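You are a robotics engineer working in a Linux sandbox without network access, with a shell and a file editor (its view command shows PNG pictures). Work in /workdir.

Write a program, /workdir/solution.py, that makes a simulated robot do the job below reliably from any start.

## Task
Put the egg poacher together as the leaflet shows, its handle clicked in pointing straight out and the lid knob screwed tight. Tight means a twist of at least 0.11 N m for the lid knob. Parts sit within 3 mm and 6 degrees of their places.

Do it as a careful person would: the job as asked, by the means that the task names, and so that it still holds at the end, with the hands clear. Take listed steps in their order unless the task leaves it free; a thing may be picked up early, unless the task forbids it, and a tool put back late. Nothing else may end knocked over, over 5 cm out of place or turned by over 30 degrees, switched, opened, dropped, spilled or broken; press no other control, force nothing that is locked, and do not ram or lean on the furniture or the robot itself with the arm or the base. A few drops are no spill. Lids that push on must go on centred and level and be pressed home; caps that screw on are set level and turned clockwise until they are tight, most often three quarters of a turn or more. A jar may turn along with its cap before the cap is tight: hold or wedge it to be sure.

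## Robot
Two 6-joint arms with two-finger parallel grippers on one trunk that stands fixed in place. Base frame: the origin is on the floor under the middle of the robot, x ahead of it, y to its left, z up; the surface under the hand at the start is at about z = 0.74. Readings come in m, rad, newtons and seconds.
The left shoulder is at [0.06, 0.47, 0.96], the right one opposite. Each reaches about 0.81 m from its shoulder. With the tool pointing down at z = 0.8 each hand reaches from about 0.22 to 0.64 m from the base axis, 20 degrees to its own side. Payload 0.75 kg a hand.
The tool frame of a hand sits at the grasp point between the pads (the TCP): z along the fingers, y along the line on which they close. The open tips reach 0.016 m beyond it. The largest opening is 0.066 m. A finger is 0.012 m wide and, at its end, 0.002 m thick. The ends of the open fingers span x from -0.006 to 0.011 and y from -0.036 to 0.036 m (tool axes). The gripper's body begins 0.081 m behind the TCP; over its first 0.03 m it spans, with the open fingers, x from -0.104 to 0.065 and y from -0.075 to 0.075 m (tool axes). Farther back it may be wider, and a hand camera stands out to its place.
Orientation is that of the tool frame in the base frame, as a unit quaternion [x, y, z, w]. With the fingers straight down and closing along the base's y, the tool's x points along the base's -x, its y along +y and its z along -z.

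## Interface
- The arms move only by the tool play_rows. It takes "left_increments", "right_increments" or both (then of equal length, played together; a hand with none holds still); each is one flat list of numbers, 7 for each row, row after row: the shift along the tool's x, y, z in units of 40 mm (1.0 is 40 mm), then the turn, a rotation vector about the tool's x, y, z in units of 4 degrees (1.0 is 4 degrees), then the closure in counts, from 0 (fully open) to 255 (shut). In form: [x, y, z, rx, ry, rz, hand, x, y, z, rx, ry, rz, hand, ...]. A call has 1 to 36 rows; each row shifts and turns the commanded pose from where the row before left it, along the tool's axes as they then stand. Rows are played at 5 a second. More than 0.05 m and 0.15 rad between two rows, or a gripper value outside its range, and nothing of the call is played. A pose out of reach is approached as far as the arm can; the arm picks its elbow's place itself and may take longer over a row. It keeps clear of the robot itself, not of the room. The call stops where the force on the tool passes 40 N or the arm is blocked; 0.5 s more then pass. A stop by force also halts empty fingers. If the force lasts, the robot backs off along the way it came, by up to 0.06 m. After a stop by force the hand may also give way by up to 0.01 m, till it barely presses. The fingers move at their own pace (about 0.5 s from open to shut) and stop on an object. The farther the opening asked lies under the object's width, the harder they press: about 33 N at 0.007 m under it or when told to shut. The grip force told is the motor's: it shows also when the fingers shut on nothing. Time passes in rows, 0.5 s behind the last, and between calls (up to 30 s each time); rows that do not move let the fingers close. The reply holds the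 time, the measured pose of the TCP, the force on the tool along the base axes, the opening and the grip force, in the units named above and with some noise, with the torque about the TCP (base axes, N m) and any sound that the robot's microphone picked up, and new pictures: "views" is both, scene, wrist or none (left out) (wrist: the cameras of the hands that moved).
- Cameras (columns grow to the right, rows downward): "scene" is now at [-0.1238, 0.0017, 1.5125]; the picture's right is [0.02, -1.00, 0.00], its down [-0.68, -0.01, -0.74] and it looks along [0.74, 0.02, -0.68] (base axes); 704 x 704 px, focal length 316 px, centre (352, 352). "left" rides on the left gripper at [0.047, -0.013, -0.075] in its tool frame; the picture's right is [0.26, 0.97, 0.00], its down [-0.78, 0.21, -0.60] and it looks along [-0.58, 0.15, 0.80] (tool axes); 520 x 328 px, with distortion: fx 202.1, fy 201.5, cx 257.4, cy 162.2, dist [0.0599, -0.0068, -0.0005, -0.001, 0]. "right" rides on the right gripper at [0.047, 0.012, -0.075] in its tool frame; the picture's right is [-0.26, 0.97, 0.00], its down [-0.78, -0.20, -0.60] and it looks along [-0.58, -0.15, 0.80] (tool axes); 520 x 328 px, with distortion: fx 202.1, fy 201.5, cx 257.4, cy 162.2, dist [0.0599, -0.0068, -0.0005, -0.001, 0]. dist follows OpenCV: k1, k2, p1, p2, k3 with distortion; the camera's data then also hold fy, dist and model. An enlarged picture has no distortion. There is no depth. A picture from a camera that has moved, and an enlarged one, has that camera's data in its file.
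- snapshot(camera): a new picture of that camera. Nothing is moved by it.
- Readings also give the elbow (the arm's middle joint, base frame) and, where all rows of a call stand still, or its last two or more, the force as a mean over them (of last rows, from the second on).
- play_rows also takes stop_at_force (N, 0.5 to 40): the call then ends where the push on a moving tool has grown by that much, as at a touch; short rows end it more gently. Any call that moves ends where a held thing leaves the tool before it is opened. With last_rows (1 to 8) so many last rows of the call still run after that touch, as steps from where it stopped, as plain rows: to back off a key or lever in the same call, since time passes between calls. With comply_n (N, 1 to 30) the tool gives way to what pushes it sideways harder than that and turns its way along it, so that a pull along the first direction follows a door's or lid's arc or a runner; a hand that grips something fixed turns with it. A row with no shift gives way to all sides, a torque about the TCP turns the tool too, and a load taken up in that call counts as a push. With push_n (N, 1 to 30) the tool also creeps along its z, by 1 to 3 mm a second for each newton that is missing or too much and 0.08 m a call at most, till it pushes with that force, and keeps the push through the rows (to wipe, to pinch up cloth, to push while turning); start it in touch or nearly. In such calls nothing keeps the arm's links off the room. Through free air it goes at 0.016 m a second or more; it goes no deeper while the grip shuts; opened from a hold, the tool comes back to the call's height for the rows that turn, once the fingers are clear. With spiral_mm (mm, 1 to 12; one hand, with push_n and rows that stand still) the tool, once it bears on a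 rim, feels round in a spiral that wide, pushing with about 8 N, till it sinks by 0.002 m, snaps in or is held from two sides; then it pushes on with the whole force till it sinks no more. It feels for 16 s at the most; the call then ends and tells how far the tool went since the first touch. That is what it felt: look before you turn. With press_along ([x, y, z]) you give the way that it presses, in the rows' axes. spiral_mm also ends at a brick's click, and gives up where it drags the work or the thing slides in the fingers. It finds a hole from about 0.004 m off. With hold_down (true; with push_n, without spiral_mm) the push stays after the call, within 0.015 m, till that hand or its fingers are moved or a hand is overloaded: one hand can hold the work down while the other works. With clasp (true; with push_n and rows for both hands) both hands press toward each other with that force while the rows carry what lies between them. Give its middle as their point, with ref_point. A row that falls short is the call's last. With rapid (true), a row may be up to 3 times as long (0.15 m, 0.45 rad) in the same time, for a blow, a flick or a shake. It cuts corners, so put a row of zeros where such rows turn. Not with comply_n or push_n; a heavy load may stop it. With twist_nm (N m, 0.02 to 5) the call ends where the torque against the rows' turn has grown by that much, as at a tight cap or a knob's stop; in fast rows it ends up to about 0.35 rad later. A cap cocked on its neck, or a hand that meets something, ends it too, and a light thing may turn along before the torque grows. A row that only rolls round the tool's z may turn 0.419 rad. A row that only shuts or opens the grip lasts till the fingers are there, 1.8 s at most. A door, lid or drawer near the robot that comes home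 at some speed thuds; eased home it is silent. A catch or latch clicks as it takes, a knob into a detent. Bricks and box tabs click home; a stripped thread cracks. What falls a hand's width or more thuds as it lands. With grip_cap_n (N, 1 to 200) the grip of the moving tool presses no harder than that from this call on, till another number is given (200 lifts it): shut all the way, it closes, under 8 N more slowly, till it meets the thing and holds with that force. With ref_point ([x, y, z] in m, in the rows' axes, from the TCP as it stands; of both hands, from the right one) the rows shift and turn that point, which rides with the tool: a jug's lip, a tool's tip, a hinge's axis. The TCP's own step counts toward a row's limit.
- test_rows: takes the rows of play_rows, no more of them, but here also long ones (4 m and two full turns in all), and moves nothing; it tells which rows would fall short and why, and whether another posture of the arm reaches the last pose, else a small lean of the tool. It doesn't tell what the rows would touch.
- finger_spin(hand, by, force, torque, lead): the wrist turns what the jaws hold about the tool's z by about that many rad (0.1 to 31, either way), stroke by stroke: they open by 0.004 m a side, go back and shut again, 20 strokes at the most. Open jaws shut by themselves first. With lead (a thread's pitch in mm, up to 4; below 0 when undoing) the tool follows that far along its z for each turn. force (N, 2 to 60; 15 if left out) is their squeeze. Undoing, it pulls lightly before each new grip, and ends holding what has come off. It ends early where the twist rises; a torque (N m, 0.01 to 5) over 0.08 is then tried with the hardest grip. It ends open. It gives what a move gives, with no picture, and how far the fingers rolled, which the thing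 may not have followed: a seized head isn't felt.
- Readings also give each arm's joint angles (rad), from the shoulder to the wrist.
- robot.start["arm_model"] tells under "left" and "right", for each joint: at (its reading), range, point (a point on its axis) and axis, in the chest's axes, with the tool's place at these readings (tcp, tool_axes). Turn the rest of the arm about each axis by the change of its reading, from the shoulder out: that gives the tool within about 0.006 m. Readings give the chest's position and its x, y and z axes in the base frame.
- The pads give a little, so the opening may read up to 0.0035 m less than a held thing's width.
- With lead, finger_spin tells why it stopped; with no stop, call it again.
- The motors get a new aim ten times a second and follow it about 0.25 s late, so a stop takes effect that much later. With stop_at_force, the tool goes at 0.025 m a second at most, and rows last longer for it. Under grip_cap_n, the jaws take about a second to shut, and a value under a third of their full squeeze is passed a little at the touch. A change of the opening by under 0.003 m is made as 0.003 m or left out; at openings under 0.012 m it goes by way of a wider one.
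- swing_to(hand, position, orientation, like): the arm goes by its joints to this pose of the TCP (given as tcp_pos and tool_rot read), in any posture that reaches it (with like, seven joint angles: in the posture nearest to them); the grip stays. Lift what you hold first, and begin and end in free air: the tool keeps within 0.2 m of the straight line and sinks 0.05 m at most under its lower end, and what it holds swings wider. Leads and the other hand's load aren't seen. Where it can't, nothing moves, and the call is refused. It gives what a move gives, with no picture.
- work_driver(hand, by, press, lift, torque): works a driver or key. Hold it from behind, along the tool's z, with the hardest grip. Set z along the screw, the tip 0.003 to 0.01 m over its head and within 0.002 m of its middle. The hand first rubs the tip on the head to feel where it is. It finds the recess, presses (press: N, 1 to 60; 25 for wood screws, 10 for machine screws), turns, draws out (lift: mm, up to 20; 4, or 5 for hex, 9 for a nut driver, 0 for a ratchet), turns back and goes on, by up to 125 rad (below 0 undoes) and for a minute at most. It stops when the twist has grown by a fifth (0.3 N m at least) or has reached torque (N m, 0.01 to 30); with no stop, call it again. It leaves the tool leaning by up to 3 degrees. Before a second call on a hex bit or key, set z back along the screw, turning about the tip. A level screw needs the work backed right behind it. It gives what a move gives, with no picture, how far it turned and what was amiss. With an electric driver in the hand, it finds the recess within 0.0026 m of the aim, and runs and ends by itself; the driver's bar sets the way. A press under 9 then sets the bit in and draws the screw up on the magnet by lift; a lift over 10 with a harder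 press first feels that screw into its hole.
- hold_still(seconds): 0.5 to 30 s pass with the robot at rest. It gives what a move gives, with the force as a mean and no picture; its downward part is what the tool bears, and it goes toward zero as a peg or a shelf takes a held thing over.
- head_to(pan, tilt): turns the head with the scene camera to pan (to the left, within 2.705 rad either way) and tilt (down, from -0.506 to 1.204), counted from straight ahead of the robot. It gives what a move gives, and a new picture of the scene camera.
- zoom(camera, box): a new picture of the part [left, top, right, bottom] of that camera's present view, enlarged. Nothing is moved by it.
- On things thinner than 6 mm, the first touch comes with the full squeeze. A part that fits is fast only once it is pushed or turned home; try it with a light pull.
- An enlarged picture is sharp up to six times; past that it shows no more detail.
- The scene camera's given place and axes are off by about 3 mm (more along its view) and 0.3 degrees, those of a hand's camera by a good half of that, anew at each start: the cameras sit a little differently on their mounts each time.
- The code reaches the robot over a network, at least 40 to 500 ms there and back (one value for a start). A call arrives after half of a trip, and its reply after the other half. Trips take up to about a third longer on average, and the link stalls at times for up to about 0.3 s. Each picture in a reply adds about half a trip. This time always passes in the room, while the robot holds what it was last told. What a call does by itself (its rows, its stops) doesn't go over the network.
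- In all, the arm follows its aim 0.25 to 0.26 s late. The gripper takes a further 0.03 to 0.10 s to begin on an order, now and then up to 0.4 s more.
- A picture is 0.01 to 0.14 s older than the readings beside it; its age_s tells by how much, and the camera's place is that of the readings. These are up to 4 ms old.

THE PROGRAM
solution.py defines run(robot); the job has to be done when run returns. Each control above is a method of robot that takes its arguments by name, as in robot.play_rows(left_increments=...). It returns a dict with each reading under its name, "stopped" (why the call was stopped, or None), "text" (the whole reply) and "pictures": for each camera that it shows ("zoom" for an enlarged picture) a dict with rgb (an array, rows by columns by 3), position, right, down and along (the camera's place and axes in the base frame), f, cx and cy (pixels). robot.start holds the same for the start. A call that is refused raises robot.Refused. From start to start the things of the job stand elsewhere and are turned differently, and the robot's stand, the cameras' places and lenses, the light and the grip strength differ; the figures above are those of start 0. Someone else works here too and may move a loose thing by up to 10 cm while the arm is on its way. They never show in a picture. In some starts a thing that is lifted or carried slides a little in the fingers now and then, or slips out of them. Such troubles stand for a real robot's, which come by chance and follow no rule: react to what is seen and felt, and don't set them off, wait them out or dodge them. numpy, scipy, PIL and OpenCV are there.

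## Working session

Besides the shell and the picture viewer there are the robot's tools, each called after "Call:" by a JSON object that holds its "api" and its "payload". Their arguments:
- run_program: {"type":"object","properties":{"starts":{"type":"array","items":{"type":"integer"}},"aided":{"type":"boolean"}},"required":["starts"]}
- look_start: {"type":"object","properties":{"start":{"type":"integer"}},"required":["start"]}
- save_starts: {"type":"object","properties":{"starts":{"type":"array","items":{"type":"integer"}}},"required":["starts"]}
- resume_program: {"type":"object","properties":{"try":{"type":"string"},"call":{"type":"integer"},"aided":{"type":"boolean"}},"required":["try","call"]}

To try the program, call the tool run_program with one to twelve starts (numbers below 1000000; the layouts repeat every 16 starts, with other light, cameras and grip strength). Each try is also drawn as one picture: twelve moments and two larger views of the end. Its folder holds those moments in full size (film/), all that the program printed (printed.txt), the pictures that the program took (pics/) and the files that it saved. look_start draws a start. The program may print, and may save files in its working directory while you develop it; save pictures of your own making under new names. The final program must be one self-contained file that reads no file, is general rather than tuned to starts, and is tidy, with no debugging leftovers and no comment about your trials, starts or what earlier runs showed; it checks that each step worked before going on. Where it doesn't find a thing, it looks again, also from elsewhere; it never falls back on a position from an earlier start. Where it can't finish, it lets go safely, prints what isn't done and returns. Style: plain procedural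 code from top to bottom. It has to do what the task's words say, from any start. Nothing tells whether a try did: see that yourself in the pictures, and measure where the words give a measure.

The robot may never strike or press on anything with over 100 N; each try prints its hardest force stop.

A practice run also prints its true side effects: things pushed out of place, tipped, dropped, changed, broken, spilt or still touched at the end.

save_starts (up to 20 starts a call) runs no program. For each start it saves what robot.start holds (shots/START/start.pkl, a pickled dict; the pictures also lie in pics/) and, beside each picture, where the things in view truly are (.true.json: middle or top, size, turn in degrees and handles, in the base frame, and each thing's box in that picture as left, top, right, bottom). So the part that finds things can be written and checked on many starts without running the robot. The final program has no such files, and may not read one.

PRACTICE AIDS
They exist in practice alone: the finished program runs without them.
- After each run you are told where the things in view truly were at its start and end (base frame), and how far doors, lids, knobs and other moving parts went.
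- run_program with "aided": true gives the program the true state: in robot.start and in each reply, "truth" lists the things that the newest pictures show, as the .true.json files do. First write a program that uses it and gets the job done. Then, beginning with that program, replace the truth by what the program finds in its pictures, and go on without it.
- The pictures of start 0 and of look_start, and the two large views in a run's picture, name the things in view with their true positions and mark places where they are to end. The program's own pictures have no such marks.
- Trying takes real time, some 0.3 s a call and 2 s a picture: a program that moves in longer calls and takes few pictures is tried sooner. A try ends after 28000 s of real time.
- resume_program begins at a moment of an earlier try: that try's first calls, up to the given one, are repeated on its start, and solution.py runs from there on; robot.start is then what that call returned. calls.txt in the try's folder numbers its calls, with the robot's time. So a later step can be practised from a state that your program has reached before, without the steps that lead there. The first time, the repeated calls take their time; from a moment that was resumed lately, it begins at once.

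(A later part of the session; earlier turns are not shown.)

```bash
cd /workdir && cat src/e_arms.py
```

```text
# ---------------------------------------------------------------- the arms

DOWN = spin(180, [0, 1, 0])
REACH = 0.592
OPEN = 66 * MM
PADS = np.array([4, 0, 10]) * MM
PARKED = {"left": frame([0.22, 0.55, 1.05]) @ DOWN, "right": frame([0.22, -0.58, 1.05]) @ DOWN}


class Mishap(Exception):
    """A step has not gone as it should."""


def act(job, control, **arguments):
    job.now = getattr(job.robot, control)(**arguments)
    return job.now


def read_pose(job, hand):
    return frame(job.now[hand + "_tcp_pos"], Rotation.from_quat(job.now[hand + "_tool_rot"]).as_rotvec())


def arm_of(hand, T):
    """From the shoulder to the wrist, for one or many poses of the tool."""
    return T[..., :3, 3] - 0.2 * T[..., :3, 2] - SHOULDER[hand]


def bearing(hand, T):
    arm = arm_of(hand, T)
    return np.degrees(np.arctan2(arm[..., 1], arm[..., 0]))


def roll_of(hand, T):
    """About how far the wrist's last joint is turned, in degrees."""
    return wrap(bearing(hand, T) - yaw_of(T @ DOWN))


def slopes(hand, T):
    """How steeply, in rad, the line from the shoulder to the wrist rises, and how steeply the forearm does."""
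    arm = arm_of(hand, T)
    line = np.arcsin(unit(arm)[2])
    return line, line - np.arccos(min(np.linalg.norm(arm) / 0.606, 1))


def lean_axes(hand, T):
    """The two axes round which the hand leans from where it is read: the wrist's hinge and the forearm."""
    out, slope = heading(bearing(hand, T)), slopes(hand, T)[1]
    return np.c_[np.cross(UP, out), np.cos(slope) * out + np.sin(slope) * UP]


def true_pose(job, hand, read):
    return moved(read, turn=lean_axes(hand, read) @ job.lean[hand])


def tool(job, hand):
    return true_pose(job, hand, read_pose(job, hand))


def within_reach(hand, T):
    """A pose of the tool, leant outward as far as the arm needs to get there."""
    for _ in range(80):
        if np.linalg.norm(arm_of(hand, T)) <= REACH:
            break
        T = moved(T, turn=np.radians(0.5) * unit(np.cross(T[:3, 2], arm_of(hand, T))))
    return T


def to_read(job, hand, T):
    """What the readings say when the tool truly is at T."""
    return within_reach(hand, moved(T, turn=-lean_axes(hand, T) @ job.lean[hand]))


def play(job, hand, steps, **options):
    """Plays steps (shift and turn in the tool's axes) with the hand's present grip."""
    grip = round(255 * (1 - job.opening[hand] / OPEN))
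    rows = [[*step[:3] / 0.04, *np.degrees(step[3:]) / 4, grip] for step in np.array(steps, float)]
    for first in range(0, len(rows), 36):
        flat = [float(value) for row in rows[first:first + 36] for value in row]
        if act(job, "play_rows", views="none", **{hand + "_increments": flat}, **options)["stopped"]:
            return job.now["stopped"]
    return None


def path(hand, start, end, pace):
    """The poses of the rows on a straight line. The wrist unwinds the way that keeps it within its range, and the
    rows are shorter where the arm is nearly stretched and the elbow would have to whip round."""
    twist = yaw_of(within(start, end))
    unwound = roll_of(hand, end) - roll_of(hand, start) - wrap(bearing(hand, end) - bearing(hand, start))
    twist += 360 * round((unwound - twist) / 360)
    swing, shift = gap(np.eye(4), within(start, end) @ spin(-twist))[3:], end[:3, 3] - start[:3, 3]

    def poses(shares):
        return np.array([moved(start @ frame(rotvec=s * swing) @ spin(s * twist), s * shift) for s in shares])

    shares = np.linspace(0, 1, 21)
    bend = np.arccos(np.minimum(np.linalg.norm(arm_of(hand, poses(shares)), axis=1) / 0.606, 0.99))
    even = max(np.linalg.norm(shift) / pace, np.hypot(np.linalg.norm(swing), np.radians(twist)) / 0.11, 0.01) / 20
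    rows = np.r_[0, np.cumsum(np.maximum(np.abs(np.diff(np.log(bend))) / 0.08, even))]
    return poses(np.interp(np.linspace(0, rows[-1], 2 + int(rows[-1]))[1:], rows, shares))


def follow(job, hand, goals, pace=25 * MM):
    """Moves the tool from where it is along straight lines through some poses."""
    poses = [read_pose(job, hand)]
    for goal in goals:
        poses += list(path(hand, poses[-1], to_read(job, hand, goal), pace))
    stopped = play(job, hand, [gap(np.eye(4), within(a, b)) for a, b in zip(poses, poses[1:] + poses[-1:])])
    if stopped:
        raise Mishap(f"the {hand} hand was stopped: {stopped}")


def set_fingers(job, hand, opening):
    job.opening[hand] = min(opening, OPEN)
    play(job, hand, np.zeros((4, 6)))
    return job.now[hand + "_opening"]


def rise_to(job, hand, goal):
    """Moves up to a pose, and once more if the soft joints have left the tool far below it."""
    follow(job, hand, [goal], 10 * MM)
    if tool(job, hand)[2, 3] < goal[2, 3] - 10 * MM:
        follow(job, hand, [goal], 10 * MM)


def slant(hand, T):
    """The line on which to come down to a pose of the tool: from a little farther out, so that the shoulder and the
    elbow both keep turning."""
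    return UP + np.clip(-np.tan(slopes(hand, T)).mean(), 0, 0.12) * heading(bearing(hand, T))


def step_down(job, hand, goal):
    """Moves the tool a little way down to a pose. Tells whether something bears it there. The joints' friction shows
    as an upward force too, so the most that has shown in the first stretch of the way down is left out."""
    follow(job, hand, [goal], 8 * MM)
    force, top, free = job.now[hand + "_ft_force"][2], *job.descent[hand]
    if top - tool(job, hand)[2, 3] > 30 * MM and free > -np.inf:
        return force > free + 4
    job.descent[hand] = top, max(free, force)
    return force > 14


def lower(job, hand, goal, way):
    """Comes down onto a pose along a line. The soft joints are true only while none of them turns back, so it
    goes in steps that all lead down, each putting right most of what is left aside. Tells how far off it ends."""
    job.descent[hand] = tool(job, hand)[2, 3], -np.inf
    for _ in range(24):
        error = gap(true_pose(job, hand, to_read(job, hand, goal)), tool(job, hand))
        height, aside = error[2], error[:3] - error[2] * way / way[2]
        depth = np.clip(0.3 * height, 2.5 * MM, 12 * MM)
        shift, turn = (0.7, 0.2) if height < 15 * MM else (0.9, 0.8)
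        if height < 1.2 * MM or step_down(job, hand, moved(tool(job, hand), -shift * aside - depth * way / way[2],
                                                           -turn * error[3:])):
            break
    return gap(goal, tool(job, hand))[:3]


def sink(job, hand, most):
    """Lets the tool go on down, by so much at most. Tells whether it has come to be borne."""
    floor, way = tool(job, hand)[2, 3] - most, slant(hand, tool(job, hand))
    for _ in range(10 + int(most / (2 * MM))):
        if step_down(job, hand, moved(tool(job, hand), -2.5 * MM * way)):
            return True
        if tool(job, hand)[2, 3] < floor:
            break
    return False


def posts_at(part, T):
    """The room that a part takes up at a pose, as upright posts (x, y, top, r) in the base frame."""
    tops, feet = carry(T, part.posts[:, :3]), carry(T, part.posts[:, :3] * [1, 1, 0])
    top = np.maximum(tops[:, 2], feet[:, 2]) + part.posts[:, 3] * np.sin(np.radians(tilt_of(T)))
    return np.c_[(tops + feet)[:, :2] / 2, top, part.posts[:, 3]]


def posts_round(job, *but):
    """The posts of everything on the table but some parts."""
    return np.vstack([posts_at(BOARD, job.board)]
                     + [posts_at(PARTS[name], T) for name, T in job.places.items() if name not in but])


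def travel(job, hand, goal, pace=25 * MM):
    """Takes the tool, and what it holds, up, across and down to a pose, just clear of all that stands on the way."""
    here, name = tool(job, hand), job.held[hand]
    load = np.vstack([FINGERTIPS.points] + ([carry(job.grasp[hand], PARTS[name].points)] if name else []))
    hang = max(-(load @ T[2, :3]).min() for T in (here, goal))
    posts, line = posts_round(job, name), np.linspace(here[:2, 3], goal[:2, 3], 20)
    apart = np.linalg.norm(posts[:, None, :2] - line, axis=2).min(1) - posts[:, 3]
    level = posts[apart < 0.06 + np.linalg.norm(load, axis=1).max(), 2].max(initial=BOARD_TOP) + hang + 30 * MM
    follow(job, hand, [moved(T, max(level - T[2, 3], 0) * UP) for T in (here, goal)] + [goal], pace)


def park(job, hand):
    if np.linalg.norm(gap(tool(job, hand), PARKED[hand])[:3]) > 0.04:
        here = tool(job, hand)
        follow(job, hand, [moved(here, max(0.95 - here[2, 3], 0) * UP), PARKED[hand]], 35 * MM)


# ---------------------------------------------------------------- the hands' cameras

def camera_frame(pic):
    axes = np.c_[pic["right"], pic["down"], pic["along"]]
    return frame(pic["position"], Rotation.from_matrix(axes).as_rotvec())


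def measure_mount(job, hand, pic):
    """Notes where the camera is said to sit on the hand, and where the open fingertips in its picture show it to."""
    pic, read = prepare(pic), read_pose(job, hand)
    job.lens[hand] = {key: pic[key] for key in ("f", "cx", "cy")}
    job.mount_told[hand] = within(read, camera_frame(pic))
    tips = locate(pic, FINGERTIPS, [read], 4 * MM, loose(2, 0.15, 0.15))
    job.mount[hand] = within(tips.pose if tips.score > FAIR else read, camera_frame(pic))


def place_camera(job, hand, pic):
    pic["tool"] = true_pose(job, hand, pic["read"])
    pic["right"], pic["down"], pic["along"], pic["position"] = (pic["tool"] @ job.mount[hand])[:3].T


def hand_picture(job, hand, points=None):
    """A picture from a hand's camera, enlarged round some points if they are given and close together. It holds the
    camera's and the tool's true poses, and leaves out the fingers."""
    box = np.array([0, 0, 520, 328])
    if points is not None:
        lens = {**job.lens[hand], "read": read_pose(job, hand)}
        place_camera(job, hand, lens)
        pixels = np.clip(project(lens, points), box[:2], box[2:])
        half = np.maximum((np.ptp(pixels, axis=0) / 2 + 12) / box[2:], 0.17).max() * box[2:]
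        middle = np.clip((pixels.min(0) + pixels.max(0)) / 2, half, box[2:] - half)
        box = np.r_[middle - half, middle + half] if half[0] < 210 else box
    if box[2] - box[0] < 520:
        pic = prepare(job.robot.zoom(camera=hand, box=[float(v) for v in box])["pictures"]["zoom"])
    else:
        pic = prepare(job.robot.snapshot(camera=hand)["pictures"][hand])
    pic["read"] = camera_frame(pic) @ np.linalg.inv(job.mount_told[hand])
    place_camera(job, hand, pic)
    for side in (1, -1):
        corners = (np.array(FINGER_HULL) * MM + [0, job.now[hand + "_opening"] / 2, 0]) * [1, side, 1]
        blot(pic, pic["free"], carry(pic["tool"], np.vstack([np.linspace(a, b, 8) for a in corners for b in corners])))
    return pic


def learn_lean(job, hand, pic, fit, known, doubt):
    """Corrects the hand's lean by how a part of known tilt (within doubt, in rad) shows in its picture."""
    axes = lean_axes(hand, pic["read"])[:2]
    spread = job.lean_spread[hand] + np.radians(0.4) ** 2 * np.eye(2)
    gain = spread @ axes.T @ np.linalg.inv(axes @ spread @ axes.T + 4 * fit.spread[3:5, 3:5] + doubt ** 2 * np.eye(2))
    job.lean[hand] = job.lean[hand] + gain @ np.cross(fit.pose[:3, 2], known[:3, 2])[:2]
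    job.lean_spread[hand] = spread - gain @ axes @ spread
    seen = within(pic["tool"], fit.pose)
    place_camera(job, hand, pic)
    return pic["tool"] @ seen


def core_of(part, T):
    """The points of a part that matter most for gripping it or fitting it."""
    return carry(T, part.points[part.points[:, 0] < 45 * MM] if part is HANDLE else part.points)


def sight(job, hand, name, finely=False):
    """Measures a part's place with a hand's camera, which also tells how the hand leans.
    A fitted part is found along with the pan and the rest, and then measured by itself."""
    pic = hand_picture(job, hand, core_of(PARTS[name], job.places[name]) if finely else None)
    whole = "pan" if name in job.seated else name
    part, known = assembly(job, pic) if whole == "pan" else PARTS[whole], job.places[whole]
    covers = covers_of(job, whole, job.seated if whole == "pan" else ())
    level, unsure = tilt_of(known) < 0.5, job.lean_spread[hand].trace() > np.radians(2) ** 2
    leans = np.radians(grid(3.5, 3.5, 3.5).reshape(-1, 3)) if unsure else np.zeros((1, 3))
    guesses = [moved(moved(pic["tool"], turn=lean) @ within(pic["tool"], known), up * MM * UP)
               for lean in leans for up in (-8, -4, 0, 4, 8)]
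    spread = loose(8, 3 if unsure or not level else 1.5, 4, 4)
    fit = locate(pic, part, guesses, 20 * MM, spread, covers, 16 if unsure else 7)
    if part.radius < 50 * MM and not finely:
        fit = best_turn(pic, part, fit, spread, covers)
    if fit.score < 0.42:
        raise Mishap(f"the {name} is not where it was")
    T = fit.pose
    if part is not HANDLE and part is not KNOB:
        T = learn_lean(job, hand, pic, fit, known, (0.25 if level else 1.5) * MM / part.radius)
    if level:
        T = levelled(refine(pic, part, T, levelled(T), loose(3, 0.15, 3), covers, (3, 2, 2)).pose)
    put(job, whole, T)
    if whole == "pan" and job.seated:
        T = job.places[name]
        T = refine(pic, PARTS[name], T, T, loose(1.5, 0.1, 2, 0.3), covers_of(job, name), (3, 2, 2)).pose
        job.places[name] = levelled(T)
        job.seated.update({other: within(job.places["pan"], job.places[other]) for other in job.seated})


def sight_load(job, hand):
    """Measures how the held part sits in the fingers. The pads square it up, so it can mainly pivot and slide."""
    name = job.held[hand]
    pic = hand_picture(job, hand, core_of(PARTS[name], tool(job, hand) @ job.grasp[hand]))
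    axes, T = pic["tool"][:3, :3], pic["tool"] @ job.grasp[hand]
    pads = carry(pic["tool"], PADS)
    mapping = np.block([[axes, np.cross(axes.T, T[:3, 3] - pads).T], [np.zeros((3, 3)), axes]])
    spread = mapping @ np.diag(np.r_[np.array([2, 0.5, 2]) * MM, np.radians([0.7, 2.5, 1.5])] ** 2) @ mapping.T
    fit = refine(pic, PARTS[name], T, T, spread)
    if fit.score < SURE:
        slid = [pic["tool"] @ frame(PADS + down * MM * UP) @ spin(pivot, [0, 1, 0]) @ frame(-PADS) @ job.grasp[hand]
                for down in (-3, 0, 3, 6) for pivot in range(-30, 31, 5)]
        other = locate(pic, PARTS[name], slid, 4 * MM, spread)
        fit = other if other.score > fit.score + 0.05 else fit
    if fit.score < 0.35:
        raise Mishap(f"the {name} does not show in the {hand} hand")
    job.grasp[hand] = within(pic["tool"], fit.pose)
```

```bash
cd /workdir && cat src/f_plans.py src/g_handling.py
```

```text
# ---------------------------------------------------------------- choosing grips and places

HANDLE_SEAT = frame(np.array([117.3, 0, 22.6]) * MM)
GRIPPER = np.array([(x, y, z) for z, xs, ys in [(16, (-2, 10), (0, 2)), (6, (-4, 12), (0, 6)), (-4, (-5, 13), (0, 10)),
                                                (-14, (-7, 4, 15), (0, 14)), (-28, (-12, 3, 18), (0, 20)),
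                                                (-42, (-17, 2, 21), (0, 26)), (-81, (-104, -50, 10, 65), (-10, 42))]
                    for x in xs for y in ys]) * MM
HARD = 25


def grips(name):
    """The ways to take a part: the tool's poses in the part's frame, the part's width there and each way's cost."""
    part, tilts = PARTS[name], range(-10, 46, 5)
    if part is PAN:
        ways = [(100 * heading(a) + 53 * UP, a + turn, tilt, 3, 0)
                for a in range(30, 331, 10) for turn in (90, -90) for tilt in range(0, 31, 10)]
    elif part is HANDLE:
        ways = [((2, 0, 24), 180, tilt, 22.5, 0) for tilt in range(-30, 31, 10)]
    elif part is CUP:
        ways = [((28.8, 0, 36.5), a, tilt, 3.2 if a % 180 else 16, 0 if a % 180 else 3)
                for a in (0, 90, 180, 270) for tilt in range(-30, 31, 5)]
    elif part is KNOB:
        ways = [(16 * UP - 4 * heading(a), a, tilt, 41, 0) for a in range(15, 360, 30) for tilt in range(-60, 31, 15)]
    else:
        height, width = (20, 18) if part is INSERT else (48, 28)
        ways = [((0, 0, height), a, tilt, width, 0) for a in range(0, 360, 15) for tilt in tilts]
    poses = [frame(np.array(point) * MM) @ spin(turn) @ spin(-tilt, [0, 1, 0]) @ DOWN @ frame(-PADS)
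             for point, turn, tilt, _, _ in ways]
    return np.array(poses), np.array([way[3] for way in ways]) * MM, np.array([way[4] for way in ways])


def strain(job, hand, poses, openings, posts):
    """How awkward each pose of the tool is: too far, too near, leaning, twisted or close to things."""
    arm = arm_of(hand, poses) + 35 * MM * UP
    far = np.linalg.norm(arm, axis=-1) + 0.2 * job.lean[hand][0]
    cost = (np.maximum(far - 0.575, 0) / (7 * MM)) ** 2 + (np.maximum(0.2 - np.hypot(*arm.T[:2]).T, 0) / 0.01) ** 2
    roll = np.abs(roll_of(hand, poses))
    cost += ((180 - tilt_of(poses)) / 20) ** 2 + (roll / 150) ** 2 + (np.maximum(roll - 150, 0) / 3) ** 2
    for side in (1, -1):
        hull = (GRIPPER + np.asarray(openings)[..., None, None] * [0, 0.5, 0]) * [1, side, 1]
        points = hull @ np.swapaxes(poses[..., :3, :3], -1, -2) + poses[..., None, :3, 3]
        clear = points[..., 2] - surface_under(job, points)
        for x, y, top, radius in posts:
            beside = np.hypot(points[..., 0] - x, points[..., 1] - y) - radius
            clear = np.minimum(clear, np.maximum(beside, points[..., 2] - top))
        cost += (np.maximum(6 * MM - clear.min(-1), 0) / (1.5 * MM)) ** 2
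    return cost


def seats(job, name):
    """The poses in which a part is assembled as the leaflet shows, all equally good."""
    pan = job.places["pan"]
    if name == "handle":
        return np.array([pan @ HANDLE_SEAT])
    if name == "insert":
        return np.array([pan @ frame(42.5 * MM * UP) @ spin(a) for a in range(0, 360, 90)])
    if name in CUPS:
        holes = [job.places["insert"] @ spin(a) @ frame([52 * MM, 0, -22 * MM]) for a in range(45, 360, 90)]
        filled = [job.places[cup][:3, 3] for cup in CUPS if cup in job.seated and cup != name]
        return np.array([T for T in holes if all(np.linalg.norm(T[:3, 3] - point) > 0.03 for point in filled)])
    base = pan @ frame(51 * MM * UP) if name == "lid" else job.places["lid"] @ frame(55 * MM * UP)
    return np.array([base @ spin(a) for a in range(0, 360, 15)])


def obstacles(job, name, T):
    """The posts that the fingers must keep off when a part is at T. Over the pan, the pan itself is not one."""
    over_pan = "pan" in job.places and np.linalg.norm((T - job.places["pan"])[:2, 3]) < 0.125
    return posts_round(job, name, *(["pan", *job.seated] if over_pan else []))


def choose_grip(job, hand, name, goals, upright=False):
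    """The easiest way for a hand to take a part to one of the goals: its cost, the tool's pose in the part's frame,
    the part's width in the fingers and the goal. Upright asks for the tool to be along the part's axis."""
    poses, widths, costs = grips(name)
    here, openings = job.places[name], widths + 14 * MM
    costs = costs + strain(job, hand, here @ poses, openings, obstacles(job, name, here))
    costs = costs + upright * 100 * (180 - tilt_of(poses))
    best = np.argsort(costs)[:40]
    ends = strain(job, hand, goals[:, None] @ poses[best], openings[best], obstacles(job, name, goals[0]))
    turning = (wrap(yaw_of(goals) - yaw_of(here)) / 120) ** 2
    total = costs[best] + ends + turning[:, None]
    goal, way = np.unravel_index(total.argmin(), total.shape)
    return SimpleNamespace(cost=total.min(), pose=poses[best[way]], width=widths[best[way]], goal=goals[goal])


def room(own, shifts, posts):
    """The least distance in plan between some posts, moved by each of the shifts, and other posts."""
    apart = own[:, None, :2] + shifts[:, None, None, :2] - posts[:, :2]
    return (np.linalg.norm(apart, axis=-1) - own[:, None, 3] - posts[:, 3]).min((1, 2))


def from_shoulder(hand, points):
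    return np.linalg.norm((points - SHOULDER[hand])[..., :2], axis=-1)


def cheapest(job, name, cost, room_to):
    """The best of some choices, and the small parts that are in its way. room_to gives each choice's distance to
    the posts of a thing; a small part in the way adds to the cost, and anything else rules the choice out."""
    cost = cost + 1000 * (room_to("rests", posts_at(BOARD, job.board)) < 8 * MM)
    crowding = {}
    for other, T in job.places.items():
        if other != name and not (name == "pan" and other in job.seated):
            space = room_to(other, posts_at(PARTS[other], T))
            if PARTS[other].radius < 50 * MM and other not in job.seated and PARTS[name].radius > 50 * MM:
                crowding[other] = space < 20 * MM
                cost = cost + 5 * crowding[other]
            else:
                cost = cost + (np.maximum((14 if name == "pan" else 30) * MM - space, 0) / (2 * MM)) ** 2
    best = cost.argmin()
    return best, [other for other in crowding if crowding[other][best]]


def work_spot(job):
    """Where on the board the right hand can work on the pan from above: the pan's pose there, the small parts to
    be cleared away first, and the room to be kept free for it."""
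    pan = job.places["pan"]
    shifts = grid(0.25, 0.25, 4 * MM).reshape(-1, 3)
    shifts = shifts[(inside_board(job, pan[:3, 3] + shifts) > 72 * MM) & (from_shoulder("right", pan[:3, 3] + shifts) < 0.56)]
    body, handle = posts_at(PAN, pan), posts_at(HANDLE, pan @ HANDLE_SEAT)

    def room_to(other, posts):
        way = np.min([room(body, share * shifts, posts) for share in (0.25, 0.5, 0.75, 1)], axis=0)
        return way if other in ("rests", "handle") else np.minimum(way, room(handle, shifts, posts))

    cost = (np.maximum(from_shoulder("right", pan[:3, 3] + shifts) - 0.495, 0) / 0.012) ** 2
    best, crowd = cheapest(job, "pan", cost + 20 * np.linalg.norm(shifts, axis=1), room_to)
    shift = np.r_[shifts[best], 0]
    return moved(pan, shifts[best]), crowd, np.vstack([body + share * shift for share in (0, 0.5, 1)] + [handle + shift])


def free_spot(job, hand, name, kept_free=()):
    """Where a hand can stand a part within the right hand's reach: the part's poses there and the small parts to be
    cleared away first."""
    part, here = PARTS[name], carry(job.places[name], PARTS[name].middle)
    big = part.radius > 50 * MM
    spots = (WORK_AREA + grid(0.26, 0.55, 8 * MM)).reshape(-1, 3)
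    edge = inside_board(job, spots)
    flat = (edge > (45 if big else 30) * MM) | (edge < -part.radius - 10 * MM)
    spots = spots[flat & (spots[:, 0] > 0.265 + part.radius) & (spots[:, 1] > -0.56)]
    own = np.array([[0, 0, 0, part.radius]])
    easy, scale = (0.58, 0.04) if big else (0.52, 0.015)
    cost = 8 * np.linalg.norm(spots - here, axis=1)
    for arm in {hand, "right"}:
        far = from_shoulder(arm, spots)
        cost += (np.maximum(far - easy, 0) / scale) ** 2 + (np.maximum(0.28 - far, 0) / 0.01) ** 2
    if len(kept_free):
        cost += (np.maximum(32 * MM - room(own, spots, kept_free), 0) / (2 * MM)) ** 2
    best, crowd = cheapest(job, name, cost, lambda other, posts: room(own, spots, posts))
    level = float(surface_under(job, spots[best]))
    return np.array([resting(part, spin(a), spots[best], level) for a in range(0, 360, 15)]), crowd


# ---------------------------------------------------------------- taking and placing

def way_in(hand, T):
    """The slant, kept to the gap between the fingers."""
    return unit(slant(hand, T) - T[2, 1] * T[:3, 1])


def take_hold(job, hand, name, goals, upright=False):
    """Looks at a part from close by and grips it in a way that suits one of the goals. Tells which goal."""
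    job.opening[hand] = OPEN
    job.touched.add(name)
    job.misses[name] += 1
    for _ in range(3):
        grip, assumed = choose_grip(job, hand, name, goals, upright), job.places[name]
        travel(job, hand, assumed @ grip.pose @ frame(-65 * MM * UP))
        sight(job, hand, name)
        if np.linalg.norm(gap(assumed, job.places[name])[3:]) < np.radians(10):
            break
    T = job.places[name] @ grip.pose
    follow(job, hand, [moved(T, 40 * MM * unit(way_in(hand, T) - T[:3, 2]))], 10 * MM)
    sight(job, hand, name, finely=True)
    T = job.places[name] @ grip.pose
    set_fingers(job, hand, grip.width + 16 * MM)
    for height in (45 * MM, 60 * MM, None):
        if np.linalg.norm(lower(job, hand, T, way_in(hand, T))) < 3.8 * MM:
            break
        if height is None:
            raise Mishap(f"the {hand} hand does not get down to the {name}")
        rise_to(job, hand, moved(T, height * way_in(hand, T)))
        sight(job, hand, name, finely=True)
        T = job.places[name] @ grip.pose
    opening = set_fingers(job, hand, 0.0)
    if not -5.5 * MM < opening - grip.width < (9 if name == "pan" else 2.5) * MM:
        raise Mishap(f"the {hand} hand has missed the {name}")
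    job.held[hand], job.misses[name] = name, 0
    job.grasp[hand] = frame(within(tool(job, hand), T)[:3, 3] * [1, 0, 1]) @ np.linalg.inv(grip.pose)
    return grip.goal


def pick_up(job, hand, name, goals, upright=False):
    goal = take_hold(job, hand, name, goals, upright)
    rise_to(job, hand, moved(tool(job, hand), 55 * MM * UP - 10 * MM * heading(bearing(hand, tool(job, hand)))))
    sight_load(job, hand)
    return goal


def holding(job, hand, T):
    """The tool's pose that puts what it holds at T."""
    return T @ np.linalg.inv(job.grasp[hand])


def let_go(job, hand):
    """Opens the fingers a little and draws them up and away."""
    name, T = job.held[hand], tool(job, hand)
    if name:
        job.places[name], job.held[hand] = T @ job.grasp[hand], None
    follow(job, hand, [moved(T, 5 * MM * UP)])
    set_fingers(job, hand, job.now[hand + "_opening"] + 16 * MM)
    out = moved(T, 40 * MM * way_in(hand, T))
    follow(job, hand, [out, moved(out, 30 * MM * UP)], 10 * MM)
    job.opening[hand] = OPEN


def set_down(job, hand, goal):
    """Stands what a hand holds on the table."""
    way = slant(hand, holding(job, hand, goal))
    travel(job, hand, moved(holding(job, hand, goal), 55 * MM * way))
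    sight_load(job, hand)
    lower(job, hand, moved(holding(job, hand, goal), 8 * MM * way), way)
    sink(job, hand, 24 * MM)
    let_go(job, hand)


def shift(job, name, kept_free=()):
    """Stands a part where the right hand can easily take it, or first clears that place."""
    choices = []
    for hand in ("right", "left"):
        goals, crowd = free_spot(job, hand, name, kept_free)
        grip = choose_grip(job, hand, name, goals)
        choices.append((grip.cost, hand, goals, crowd))
    _, hand, goals, crowd = min(choices)
    if crowd:
        shift(job, crowd[0], posts_at(PARTS[name], goals[0]))
    else:
        set_down(job, hand, pick_up(job, hand, name, goals))


def draw_pan(job, goal):
    """Slides the pan over the board by its rim."""
    take_hold(job, "right", "pan", goal[None])
    way = gap(job.places["pan"], goal)[:3] * [1, 1, 0]
    end = moved(tool(job, "right"), way)
    count = 1 + int(np.linalg.norm(way) / (30 * MM))
    for k in range(count):
        follow(job, "right", [moved(end, way * ((k + 1) / count - 1))], 8 * MM)
    let_go(job, "right")
```

```bash
cd /workdir && cat src/h_steps.py dev_tail.py; cat lg.sh fl.sh tr.py ed.py dv.py
```

```text
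# ---------------------------------------------------------------- the leaflet's steps

# How far over its seat a part meets the seat's rim, and how far over it the part has surely gone past that rim.
RIM = {"handle": 12.4 * MM, "insert": 15.5 * MM, **dict.fromkeys(CUPS, 20 * MM), "lid": 7 * MM, "knob": 11 * MM}
PAST_RIM = {"handle": 6 * MM, "insert": 4 * MM, **dict.fromkeys(CUPS, 5 * MM), "lid": 3.2 * MM, "knob": 8 * MM}


def base_of(name):
    """The part that a part is put onto."""
    return "insert" if name in CUPS else "lid" if name == "knob" else "pan"


def look_at_seat(job, name, T):
    """Measures the place of what a part goes onto. The empty hand looks from nearly the posture T in which it will
    come back with the part, so that the arm's errors cancel, but drawn back so far that its camera sees the whole."""
    base = base_of(name)
    back = unit(T[:3, 0] * [1, 1, 0])
    view = moved(T, 60 * MM * UP + np.clip((job.places[base][:3, 3] - T[:3, 3]) @ back + 55 * MM, 0, 80 * MM) * back)
    travel(job, "right", moved(view, 30 * MM * UP))
    sight(job, "right", base)
    follow(job, "right", [view], 10 * MM)
    sight(job, "right", base)


def fetch(job, name):
    """Picks a part up with the right hand, having looked at its seat. Tells the seat."""
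    base, upright = base_of(name), name == "knob"
    grip = choose_grip(job, "right", name, seats(job, name), upright)
    seat = within(job.places[base], grip.goal)
    look_at_seat(job, name, grip.goal @ grip.pose)
    seat, lean = job.places[base] @ seat, job.lean["right"]
    pick_up(job, "right", name, seat[None], upright)
    job.lean["right"] = lean
    return seat


def load_pose(job):
    return tool(job, "right") @ job.grasp["right"]


def spot_pan(job, radius):
    """The pan's close-up and its fit, within radius of where the last survey found it, with the hand over it."""
    last = job.surveyed["pan"][0]
    pic = close_up(job, carry(last, [0.04, 0, 0.04]))
    load = last @ within(job.places["pan"], load_pose(job))
    return pic, locate(pic, PAN, [last], radius, loose(5, 0.05, 1, 0.1), [(PARTS[job.held["right"]], load)])


def miss(job, seat):
    """How far beside its seat the scene camera shows the held part to be."""
    name = job.held["right"]
    pic, pan = spot_pan(job, 12 * MM)
    base, seat, load = (pan.pose @ within(job.places["pan"], T) for T in (job.places[base_of(name)], seat, load_pose(job)))
    covers = [(PARTS[base_of(name)], base)] if name != "knob" else []
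    fit = locate(pic, PARTS[name], [load], 8 * MM, loose(4, 1, 1, 0.3), covers)
    return np.clip(gap(seat, fit.pose)[:3] * [1, 1, 0], -10 * MM, 10 * MM)


def press(job, force, steps, **options):
    """Plays steps while the right hand presses straight down."""
    return play(job, "right", steps, push_n=force, press_along=[float(v) for v in -tool(job, "right")[2, :3]], **options)


def is_in(job, seat):
    """Whether the held part has gone past its seat's rim. If not, it may have slid in the fingers: so it looks."""
    if load_pose(job)[2, 3] - seat[2, 3] > PAST_RIM[job.held["right"]]:
        sight_load(job, "right")
    return load_pose(job)[2, 3] - seat[2, 3] < PAST_RIM[job.held["right"]]


def put_on(job, name):
    """Fetches a part and brings it down into its seat. Where it catches on the rim, it feels for the opening or
    tries again with a better aim. Tells the seat."""
    seat = aim = fetch(job, name)
    for attempt in range(5):
        over = moved(aim, (RIM[name] + 4 * MM) * UP)
        way = slant("right", holding(job, "right", over))
        (rise_to if attempt else travel)(job, "right", moved(holding(job, "right", over), 60 * MM * way))
        if attempt == 0:
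            pan = spot_pan(job, 6 * MM)[1]
            if pan.score < 0.35 or np.linalg.norm(gap(job.surveyed["pan"][0], pan.pose)[:3]) > 2.5 * MM:
                raise Mishap("the pan has been moved")
        sight_load(job, "right")
        if np.linalg.norm(lower(job, "right", holding(job, "right", over), way)[:2]) > 1.5 * MM and attempt < 2:
            continue
        sink(job, "right", RIM[name] + 12 * MM)
        if name != "lid" and name not in CUPS and not is_in(job, seat):
            press(job, 6, np.zeros((4, 6)), spiral_mm=5)
        if is_in(job, seat):
            return seat
        aim = moved(seat, gap(seat, load_pose(job))[:3] * [1, 1, 0] - miss(job, seat))
    raise Mishap(f"the {name} does not go into its seat")


def note_seated(job, name, seat):
    job.held["right"], job.places[name], job.seated[name] = None, seat, within(job.places["pan"], seat)


def click_in_handle(job):
    """Sets the handle's peg into the pan's lug and presses, harder each time, till it is heard to snap in."""
    seat = put_on(job, "handle")
    for force in (14, 20, 25, 30, 30):
        press(job, force, np.zeros((8, 6)))
        if "heard" in job.now["text"]:
            note_seated(job, "handle", seat)
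            return let_go(job, "right")
    raise Mishap("the handle does not click in")


def roll(degrees, rows):
    """Steps that turn the tool about its own axis, clockwise as seen from behind it."""
    return np.tile([0, 0, 0, 0, 0, np.radians(degrees) / rows], (rows, 1))


def grip_knob_anew(job, at):
    """Eases off, opens the fingers, turns them back by whole lobes to about a roll of the wrist, and grips again."""
    sunk = job.places["knob"][2, 3] + 28 * MM - tool(job, "right")[2, 3]
    pressed = (2 if job.now["stopped"] else 6) * MM
    follow(job, "right", [moved(tool(job, "right"), (pressed + np.clip(sunk + 2 * MM, -2 * MM, 5 * MM)) * UP)])
    set_fingers(job, "right", 56 * MM)
    play(job, "right", roll(30 * round((at - roll_of("right", tool(job, "right"))) / 30), 12))
    height = tool(job, "right")[2, 3] - job.places["knob"][2, 3]
    if not 36 * MM < set_fingers(job, "right", 0.0) < 44 * MM or not 15 * MM < height < 39 * MM:
        raise Mishap("the right hand has lost its grip on the knob")


def tighten_knob(job):
    """Screws the gripped knob down, stroke by stroke, till the twist rises. Then it tightens it slowly, pressing so
    that the lid cannot turn along, and does so once more to see that it turns no farther."""
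    for _ in range(14):
        stroke = 120 - roll_of("right", tool(job, "right"))
        stopped = press(job, 4, roll(stroke, max(1, min(36, round(stroke / 6.5)))), twist_nm=0.08)
        for _ in range(3 if stopped else 0):
            grip_knob_anew(job, 0)
            before = yaw_of(tool(job, "right"))
            press(job, 10, np.zeros((6, 6)))
            if "torque grew" not in (press(job, 10, roll(36, 36), twist_nm=0.17) or ""):
                break
            if wrap(before - yaw_of(tool(job, "right"))) < 7:
                job.tight = True
                return let_go(job, "right")
        grip_knob_anew(job, -120)
    raise Mishap("the knob does not get tight")


def next_step(job):
    """Does the next thing that the leaflet asks for, or that makes way for it."""
    if from_shoulder("right", job.places["pan"][:3, 3]) > 0.535 and "lid" not in job.seated:
        goal, crowd, kept_free = work_spot(job)
        return shift(job, crowd[0], kept_free) if crowd else draw_pan(job, goal)
    if "knob" in job.seated:
        take_hold(job, "right", "knob", job.places["knob"][None], upright=True)
        job.held["right"] = None
        return tighten_knob(job)
    name = next(name for name in PARTS if name != "pan" and name not in job.seated)
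    choices = [cup for cup in CUPS if cup not in job.seated] if name in CUPS else [name]
    cost, name = min((choose_grip(job, "right", name, seats(job, name), name == "knob").cost, name) for name in choices)
    if cost > 10 * (1 + job.shifts[name]):
        job.shifts[name] += 1
        return shift(job, name)
    job.tries[name] += 1
    if name == "handle":
        return click_in_handle(job)
    note_seated(job, name, put_on(job, name))
    return tighten_knob(job) if name == "knob" else let_go(job, "right")


def clear_hands(job):
    """Stands what a hand still holds on a free place of the table, and takes the hands up and away."""
    for hand, name in job.held.items():
        if name and name != "pan" and job.now[hand + "_opening"] > 1 * MM:
            rise_to(job, hand, moved(tool(job, hand), 50 * MM * UP))
            sight_load(job, hand)
            job.places[name] = tool(job, hand) @ job.grasp[hand]
            goals = free_spot(job, hand, name)[0]
            ends = np.array([holding(job, hand, goal) for goal in goals])
            set_down(job, hand, goals[strain(job, hand, ends, 0.05, posts_round(job, name)).argmin()])
        elif np.linalg.norm(gap(tool(job, hand), PARKED[hand])[:3]) > 0.04:
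            let_go(job, hand)


def recover(job):
    """Clears the hands after a mishap. A part that cannot be stood on the table is at last let go where it is."""
    for attempt in range(4):
        try:
            return clear_hands(job)
        except (Mishap, job.robot.Refused) as mishap:
            print("While clearing the hands:", mishap)
            if attempt > 0:
                job.held = dict.fromkeys(SHOULDER)


def begin(robot):
    job = SimpleNamespace(robot=robot, now=robot.start, places={}, surveyed={}, seated={}, doubted=set(), tight=False,
                          tries=dict.fromkeys(PARTS, 0), shifts=dict.fromkeys(PARTS, 0), misses=dict.fromkeys(PARTS, 0),
                          touched=set(), mount={}, mount_told={}, lens={}, descent={}, grasp={},
                          held=dict.fromkeys(SHOULDER), opening=dict.fromkeys(SHOULDER, OPEN),
                          lean=dict.fromkeys(SHOULDER, np.zeros(2)),
                          lean_spread=dict.fromkeys(SHOULDER, np.radians(4) ** 2 * np.eye(2)))
    for hand in SHOULDER:
        measure_mount(job, hand, robot.start["pictures"][hand])
    job.scene = act(job, "head_to", pan=-0.1, tilt=0.86)["pictures"]["scene"]
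    return job


def run(robot):
    job, mishaps = begin(robot), 0
    for _ in range(80):
        try:
            survey(job)
            if job.tight:
                break
            next_step(job)
        except (Mishap, robot.Refused) as mishap:
            print("Mishap:", mishap)
            mishaps += 1
            recover(job)
            if mishaps > 20:
                break
    undone = [f"the {name} is not fitted" for name in PARTS if name != "pan" and name not in job.seated]
    undone += [f"the {name} may not sit right" for name in job.doubted if name in job.seated]
    undone += [] if job.tight else ["the knob is not tight"]
    print("Not done: " + "; ".join(undone) if undone else "The egg poacher is put together.")
# ======================= development only =======================
import pickle, os, sys, time, traceback, functools, copy
sys.path.insert(0, '/workdir')
np.set_printoptions(precision=3, suppress=True, linewidth=200)
_log = open('log.txt', 'w'); _n = [0]; _depth = [0]; _last = {}; _pn = [0]; _t0 = time.time()
_calls = open('calls.pkl', 'wb'); os.makedirs('d', exist_ok=True)
def L(*a):
    _print('  ' * _depth[0] + ' '.join(str(x) for x in a), file=_log, flush=True)
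import builtins; _print = builtins.print
def print(*a):
    L('PRINT', *a); _print(*a)
def _show(T): return f"{np.round(T[:3,3]*1000,1)} yaw {yaw_of(T):.1f} ax {np.round(np.degrees(np.arcsin(T[:2,2])),1)}"
def _over(pic, items, covers=(), text='', s=1):
    im = np.ascontiguousarray(pic['rgb'][:, :, ::-1]); im = cv2.resize(im, None, fx=s, fy=s, interpolation=cv2.INTER_CUBIC)
    for k, (part, T) in enumerate(items):
        P, u, n = outline(pic, part, T, covers)
        for v, o in zip(u, usable(pic, u)):
            if abs(v).max() < 2000: cv2.circle(im, tuple(int(round(((x + .5) * s - .5) * 16)) for x in v), 10, [(0, 255, 0), (255, 255, 0), (255, 0, 255)][k % 3] if o else (0, 0, 255), -1, cv2.LINE_AA, 4)
    cv2.putText(im, text, (3, im.shape[0] - 6), 0, 0.45, (0, 0, 0), 3); cv2.putText(im, text, (3, im.shape[0] - 6), 0, 0.45, (0, 255, 0), 1)
    return im
def _slim(pic): return {k: v for k, v in pic.items() if k not in ('image', 'tensor')}
def _state(job): return copy.deepcopy({k: v for k, v in vars(job).items() if k not in ('robot',)})
class _Robot:
    def __init__(s, r): s._r = r; s.start = r.start; s.Refused = r.Refused
    def __getattr__(s, name):
        def call(**k):
            _n[0] += 1
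            r = getattr(s._r, name)(**k); _last['reply'] = r
            pickle.dump((_n[0], name, k, {a: b for a, b in r.items() if a not in ('pictures', 'truth')}), _calls); _calls.flush()
            if r.get('truth'): _last['truth'] = r['truth']
            if name in ('zoom', 'snapshot'): return r
            h = 'left' if 'left_increments' in k or k.get('hand') == 'left' else 'right'
            rows = np.array(k.get(h + '_increments', [0] * 7)).reshape(-1, 7)
            extra = [l for l in r['text'].split('\n') if l.strip() and not l.startswith(('left_', 'right_', 'chest', 'head', 'time', 'left joints', 'right joints'))]
            opt = {a: b for a, b in k.items() if a not in ('views', h + '_increments', 'hand')}
            T = frame(r[h + '_tcp_pos'], Rotation.from_quat(r[h + '_tool_rot']).as_rotvec())
            L(f"#{_n[0]} t{r['time']:.0f} {name[:4]} {h[0]} n{len(rows)} d{np.round(T[:3,:3] @ rows[:, :3].sum(0) * 40, 1)} g{rows[-1, 6]:.0f} -> {_show(T @ DOWN)} F{np.round(r[h + '_ft_force'], 1)} M{np.round(r[h + '_ft_torque'], 2)} op {r[h + '_opening'] * 1000:.1f}", opt or '', r['stopped'] or '', ' | '.join(extra))
            return r
        return call
def _wrap(name, after=None, before=None):
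    f = globals()[name]
    @functools.wraps(f)
    def g(job, *a, **k):
        L('>', name, *[x if isinstance(x, str) else _show(x) if getattr(x, 'shape', 0) == (4, 4) else f'{x:.4f}' if isinstance(x, float) else '' for x in a]); _depth[0] += 1
        st = before(job, *a) if before else None; r = None
        try:
            r = f(job, *a, **k); return r
        finally:
            if after: after(job, st, r, *a)
            _depth[0] -= 1
    globals()[name] = g
def _keep(name, key):
    f = globals()[name]
    def g(*a, **k):
        _last[key] = f(*a, **k); return _last[key]
    globals()[name] = g
_keep('hand_picture', 'pic'); _keep('close_up', 'zoom'); _keep('refine', 'fit')
def _dump(job, st, name, T, tag, pic, covers=()):
    _pn[0] += 1; f = f"d/{_pn[0]:03d}_{tag}_{name.replace(' ', '')}"
    sc = refine(pic, PARTS[name], T, T, loose(.01, .01, .01), covers, (2,)).score
    cv2.imwrite(f + '.jpg', _over(pic, [(PARTS[name], T)], covers, f'{f[2:]} {sc:.2f}'))
    pickle.dump({'pic': _slim(pic), 'job': st, 'T': T, 'now': {k: v for k, v in job.now.items() if k != 'pictures'}, 'truth': _last.get('truth')}, open(f + '.pkl', 'wb'))
    return f'{f} score {sc:.2f}'
def _light(job, *a):
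    s = _state(job); s.pop('scene', None); s['now'] = {k: v for k, v in s['now'].items() if k != 'pictures'}; return s
def _a_sight(job, st, r, hand, name, *a):
    T = job.places[name]; d = gap(st['places'][name], T)
    L(_dump(job, st, name, T, 'see', _last['pic'], covers_of(job, name)), _show(T), 'moved', np.round(d[:3] * 1000, 1), np.round(np.degrees(d[3:]), 1), 'lean', np.round(np.degrees(job.lean[hand]), 1))
def _a_load(job, st, r, hand, *a):
    name = st['held'][hand]; d = gap(frame(-PADS) @ st['grasp'][hand], frame(-PADS) @ job.grasp[hand])
    L(_dump(job, st, name, _last['pic']['tool'] @ job.grasp[hand], 'load', _last['pic']), 'grasp changed', np.round(d[:3] * 1000, 1), np.round(np.degrees(d[3:]), 1))
def _a_exam(job, st, r, ov, name, *a):
    if r is not None: L(_dump(job, st, name, r.pose, 'exam', _last['zoom'], covers_of(job, name)), _show(r.pose), f'{r.score:.2f}')
def _b_survey(job):
    pickle.dump(_state(job), open(f'd/state_{_n[0]}.pkl', 'wb')); L('STATE', _n[0], f'real {time.time() - _t0:.0f}s')
_wrap('sight', _a_sight, _light); _wrap('sight_load', _a_load, _light); _wrap('examine', _a_exam, _light); _wrap('survey', None, _b_survey)
_wrap('lower', lambda job, st, r, *a: L('short', None if r is None else np.round(r * 1000, 1)))
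for _f in ('take_hold', 'sink', 'set_down', 'shift', 'draw_pan', 'put_on', 'click_in_handle', 'tighten_knob', 'fetch', 'clear_hands', 'find_from_elsewhere'): _wrap(_f)
def _truth(name): return ' '.join(f"{t['name'].split()[-1]}{t['centre']}y{t['yaw']}t{t['tilt']}" for t in _last.get('truth', []) if t['name'].split()[-1] in ('pan', name.split()[0]))
_wrap('let_go')
_wrap('is_in', lambda job, st, r, seat: L('off seat', r, np.round(gap(seat, load_pose(job)) * [1000, 1000, 1000, 57, 57, 57], 1)))
_wrap('miss', lambda job, st, r, seat: L('miss', np.round(r * 1000, 1), _truth(job.held['right'])))
def _a_spot(job, st, r, *a): L(_dump(job, st, 'pan', r[1].pose, 'spot', r[0]), f'{r[1].score:.2f}', np.round(gap(job.surveyed['pan'][0], r[1].pose)[:3] * 1000, 1))
_wrap('spot_pan', _a_spot, _light)
def _a_sits(job, st, r, pic, name):
    T = _last['locate'].pose; seat = min(seats(job, name), key=lambda S: np.linalg.norm(gap(S, T) / np.repeat([MM, 0.1], 3)))
    L(_dump(job, st, name, T, 'sits', pic, covers_of(job, name)), name in job.seated and name not in job.doubted, np.round(gap(seat, T) * [1000, 1000, 1000, 57, 57, 57], 1))
_keep('locate', 'locate'); _wrap('check_seat', _a_sits, _light)
_wrap('track_pan', lambda job, st, r, *a: L('pan', _show(job.places['pan']), f"{_last['locate'].score:.2f}", _truth('pan')))
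_begin = begin
def begin(robot):
    if robot.start['time'] > 1:
        import glob
        def near(f):
            now = pickle.load(open(f, 'rb'))['now']; return abs(now['time'] - robot.start['time']) + 1000 * np.abs(np.subtract(now['right_tcp_pos'], robot.start['right_tcp_pos'])).sum()
        f = min(sorted(glob.glob('/workdir/runs/*/d/state_*.pkl'))[-400:], key=near); _n[0] = int(f.split('_')[-1][:-4]); L('RESUME', f, near(f))
        job = SimpleNamespace(**pickle.load(open(f, 'rb'))); job.robot = robot
        for k, v in dict(touched=set(), misses=dict.fromkeys(PARTS, 0), doubted=set(), tight=False, tries=dict.fromkeys(PARTS, 0), shifts=dict.fromkeys(PARTS, 0)).items(): job.__dict__.setdefault(k, v)
        job.__dict__.setdefault('descent', {}); job.__dict__.setdefault('lens', dict.fromkeys(SHOULDER, dict(f=202., cx=257.4, cy=162.2)))
        if 'left_tcp_pos' in robot.start: job.now = robot.start
        return job
    return _begin(robot)
_run = run
def run(robot):
    try: _run(_Robot(robot))
    except Exception: L(traceback.format_exc()); print(traceback.format_exc()[-200:])
    L('END', f'real {time.time() - _t0:.0f}s')
#!/bin/bash
# lg.sh rundir : log without the calls
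grep -v '^ *#' /workdir/runs/$1*/log.txt | grep -v '> \(examine\|sight\|lower\|sink\|let_go\|take_hold\|bring\|survey\|is_in\|spot_pan\|check_seat\|track_pan\|miss\|fetch\)' | sed -E 's/^ +//; s/ +/ /g; s/\[ /[/g; s/ \]/]/g; s/ax \[-?0\. -?0\.\] //; s/d\///' | cut -c1-${2:-170}
#!/bin/bash
# fl.sh run [from-pattern] [width]: full log, compacted
sed -n "/${2:-.}/,\$p" /workdir/runs/$1*/log.txt | sed -E 's/^ +//; s/ +/ /g; s/\[ /[/g; s/ \]/]/g; s/ play [rl]//; s/ t[0-9]+//; s/.press_along.: \[[^]]*\]//; s/ax \[-?0\. -?0\.\] //; s/d\///; s/ g255//' | cut -c1-${3:-330}
import pickle,sys,glob
run=sys.argv[1]; names=sys.argv[2].split(',')
for n in sys.argv[3:]:
    f=glob.glob(f'/workdir/runs/{run}/d/{int(n):03d}_*.pkl')[0]
    d=pickle.load(open(f,'rb'))
    print(f.split('/')[-1],' '.join(f"{t['name'].split()[-1]}{t['centre']}y{t['yaw']}t{t['tilt']}" for t in d['truth'] or [] if t['name'].split()[-1] in names))
def sub(f,a,b):
    f='/workdir/'+f; s=open(f).read(); assert s.count(a)>=1,(f,a); open(f,'w').write(s.replace(a,b))
def between(f,a,b,new):
    f='/workdir/'+f; s=open(f).read(); i=s.index(a); j=s.index(b,i+1) if b else len(s); open(f,'w').write(s[:i]+new+s[j:])
from main import *
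import pickle,time
from mont import mont
np.set_printoptions(precision=3,suppress=True,linewidth=200)
def load(f): return pickle.load(open(f,'rb'))
def getpic(f): return prepare(load(f)['pic'])
def show(T): return f"p {np.round(T[:3,3]*1000,1)} yaw {yaw_of(T):.1f} tilt {tilt_of(T):.1f} axis {np.round(np.degrees(T[:2,2]),1)}"
def over(pic,items,s=1,covers=(),crop=None,text=None):
    im=np.ascontiguousarray(pic['rgb'][:,:,::-1])
    im=cv2.resize(im,None,fx=s,fy=s,interpolation=cv2.INTER_CUBIC) if s!=1 else im.copy()
    allp=[]
    for k,(part,T) in enumerate(items):
        P,u,n=outline(pic,part,T,covers)
        ok=usable(pic,u); allp.append(u)
        for v,o in zip(u,ok):
            if abs(v).max()<2000: cv2.circle(im,tuple(int(round(((x+.5)*s-.5)*16)) for x in v),12,[(0,255,0),(255,255,0),(255,0,255)][k%3] if o else (0,0,255),-1,cv2.LINE_AA,4)
    if crop and sum(map(len,allp)):
        u=np.vstack(allp)*s; lo=np.maximum(u.min(0)-crop,0).astype(int); hi=(u.max(0)+crop).astype(int)
        if lo[0]<im.shape[1]-5 and lo[1]<im.shape[0]-5 and hi.min()>5: im=im[lo[1]:hi[1],lo[0]:hi[0]].copy()
    if text: cv2.putText(im,text,(3,13),0,0.45,(0,0,0),3); cv2.putText(im,text,(3,13),0,0.45,(0,255,0),1)
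    return im
def shapefit(make,x0,free,pics,poses,iters=(6,4,3,2,2,1.5,1.5),sps=None,covers=None,sig=3,groups=None):
    x=dict(x0); poses=list(poses); pri=list(poses); nf=len(free)
    for reach in iters:
        part=make(x); N=nf+6*len(pics); rows=[]
        alts=[make({**x,k:x[k]+1e-3}) for k in free]
        for al in alts: al.solid=al.solid*0; al.boxes=al.boxes[:0]
        for i,(pic,T) in enumerate(zip(pics,poses)):
            P,u,n=outline(pic,part,T,covers[i] if covers else ()); ok=usable(pic,u); P,u,n=P[ok],u[ok],n[ok]
            off,cl=edge_offsets(pic,u,n,reach); J=np.zeros((len(P),N)); eye=carry(np.linalg.inv(T),pic['position'])
            for j,al in enumerate(alts):
                Q,_=edges_seen(al,eye); d,k=cKDTree(Q).query(P)
                J[:,j]=((project(pic,carry(T,Q[k]))-u)*n).sum(1)/1e-3*(d<2e-5)
            for j,d in enumerate(1e-5*np.eye(6)): J[:,nf+6*i+j]=((project(pic,carry(moved(T,d[:3],d[3:]),P))-u)*n).sum(1)/1e-5
            rows.append((J,off,cl))
        J,off,cl=(np.concatenate(v) for v in zip(*rows))
        H=np.diag(np.r_[np.ones(nf)/sig**2,np.tile(1/np.r_[[.01]*3,np.radians([3,3,10])]**2,len(pics))])
        for i,sp in enumerate(sps or []):
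            if sp is not None: H[nf+6*i:nf+6*i+6,nf+6*i:nf+6*i+6]=np.linalg.inv(sp)
        if groups is not None:
            G=np.array(groups); H[nf:,nf:]=np.linalg.inv(np.kron(G[:,None]==G,loose(15,3,10))+np.kron(np.eye(len(G)),loose(.3,.15,.15)))
        g=np.r_[[x0[k]-x[k] for k in free],np.concatenate([gap(a,b) for a,b in zip(poses,pri)])]
        st=np.zeros(N)
        for _ in range(5):
            w=cl**2/(1+((off-J@st)/(.3*reach))**2)**2
            A=J.T@(J*w[:,None])+H; st=np.linalg.solve(A,J.T@(w*off)+H@g)
        for j,k in enumerate(free): x[k]+=st[j]
        poses=[moved(T,st[nf+6*i:nf+6*i+3],st[nf+6*i+3:nf+6*i+6]) for i,T in enumerate(poses)]
    sd=np.sqrt(np.diag(np.linalg.inv(A)))
    print({k:f'{x[k]:.2f}±{sd[j]:.2f}' for j,k in enumerate(free)})
    return x,poses
def toolpose(r,h):
    return frame(r[h+'_tcp_pos'],Rotation.from_quat(r[h+'_tool_rot']).as_rotvec())
def mask_fingers(pic,tool,opening):
    for side in (1,-1):
        c=(np.array(FINGER_HULL)*MM+[0,opening/2,0])*[1,side,1]
        blot(pic,pic['free'],carry(tool,np.vstack([np.linspace(a,b,8) for a in c for b in c])))
```

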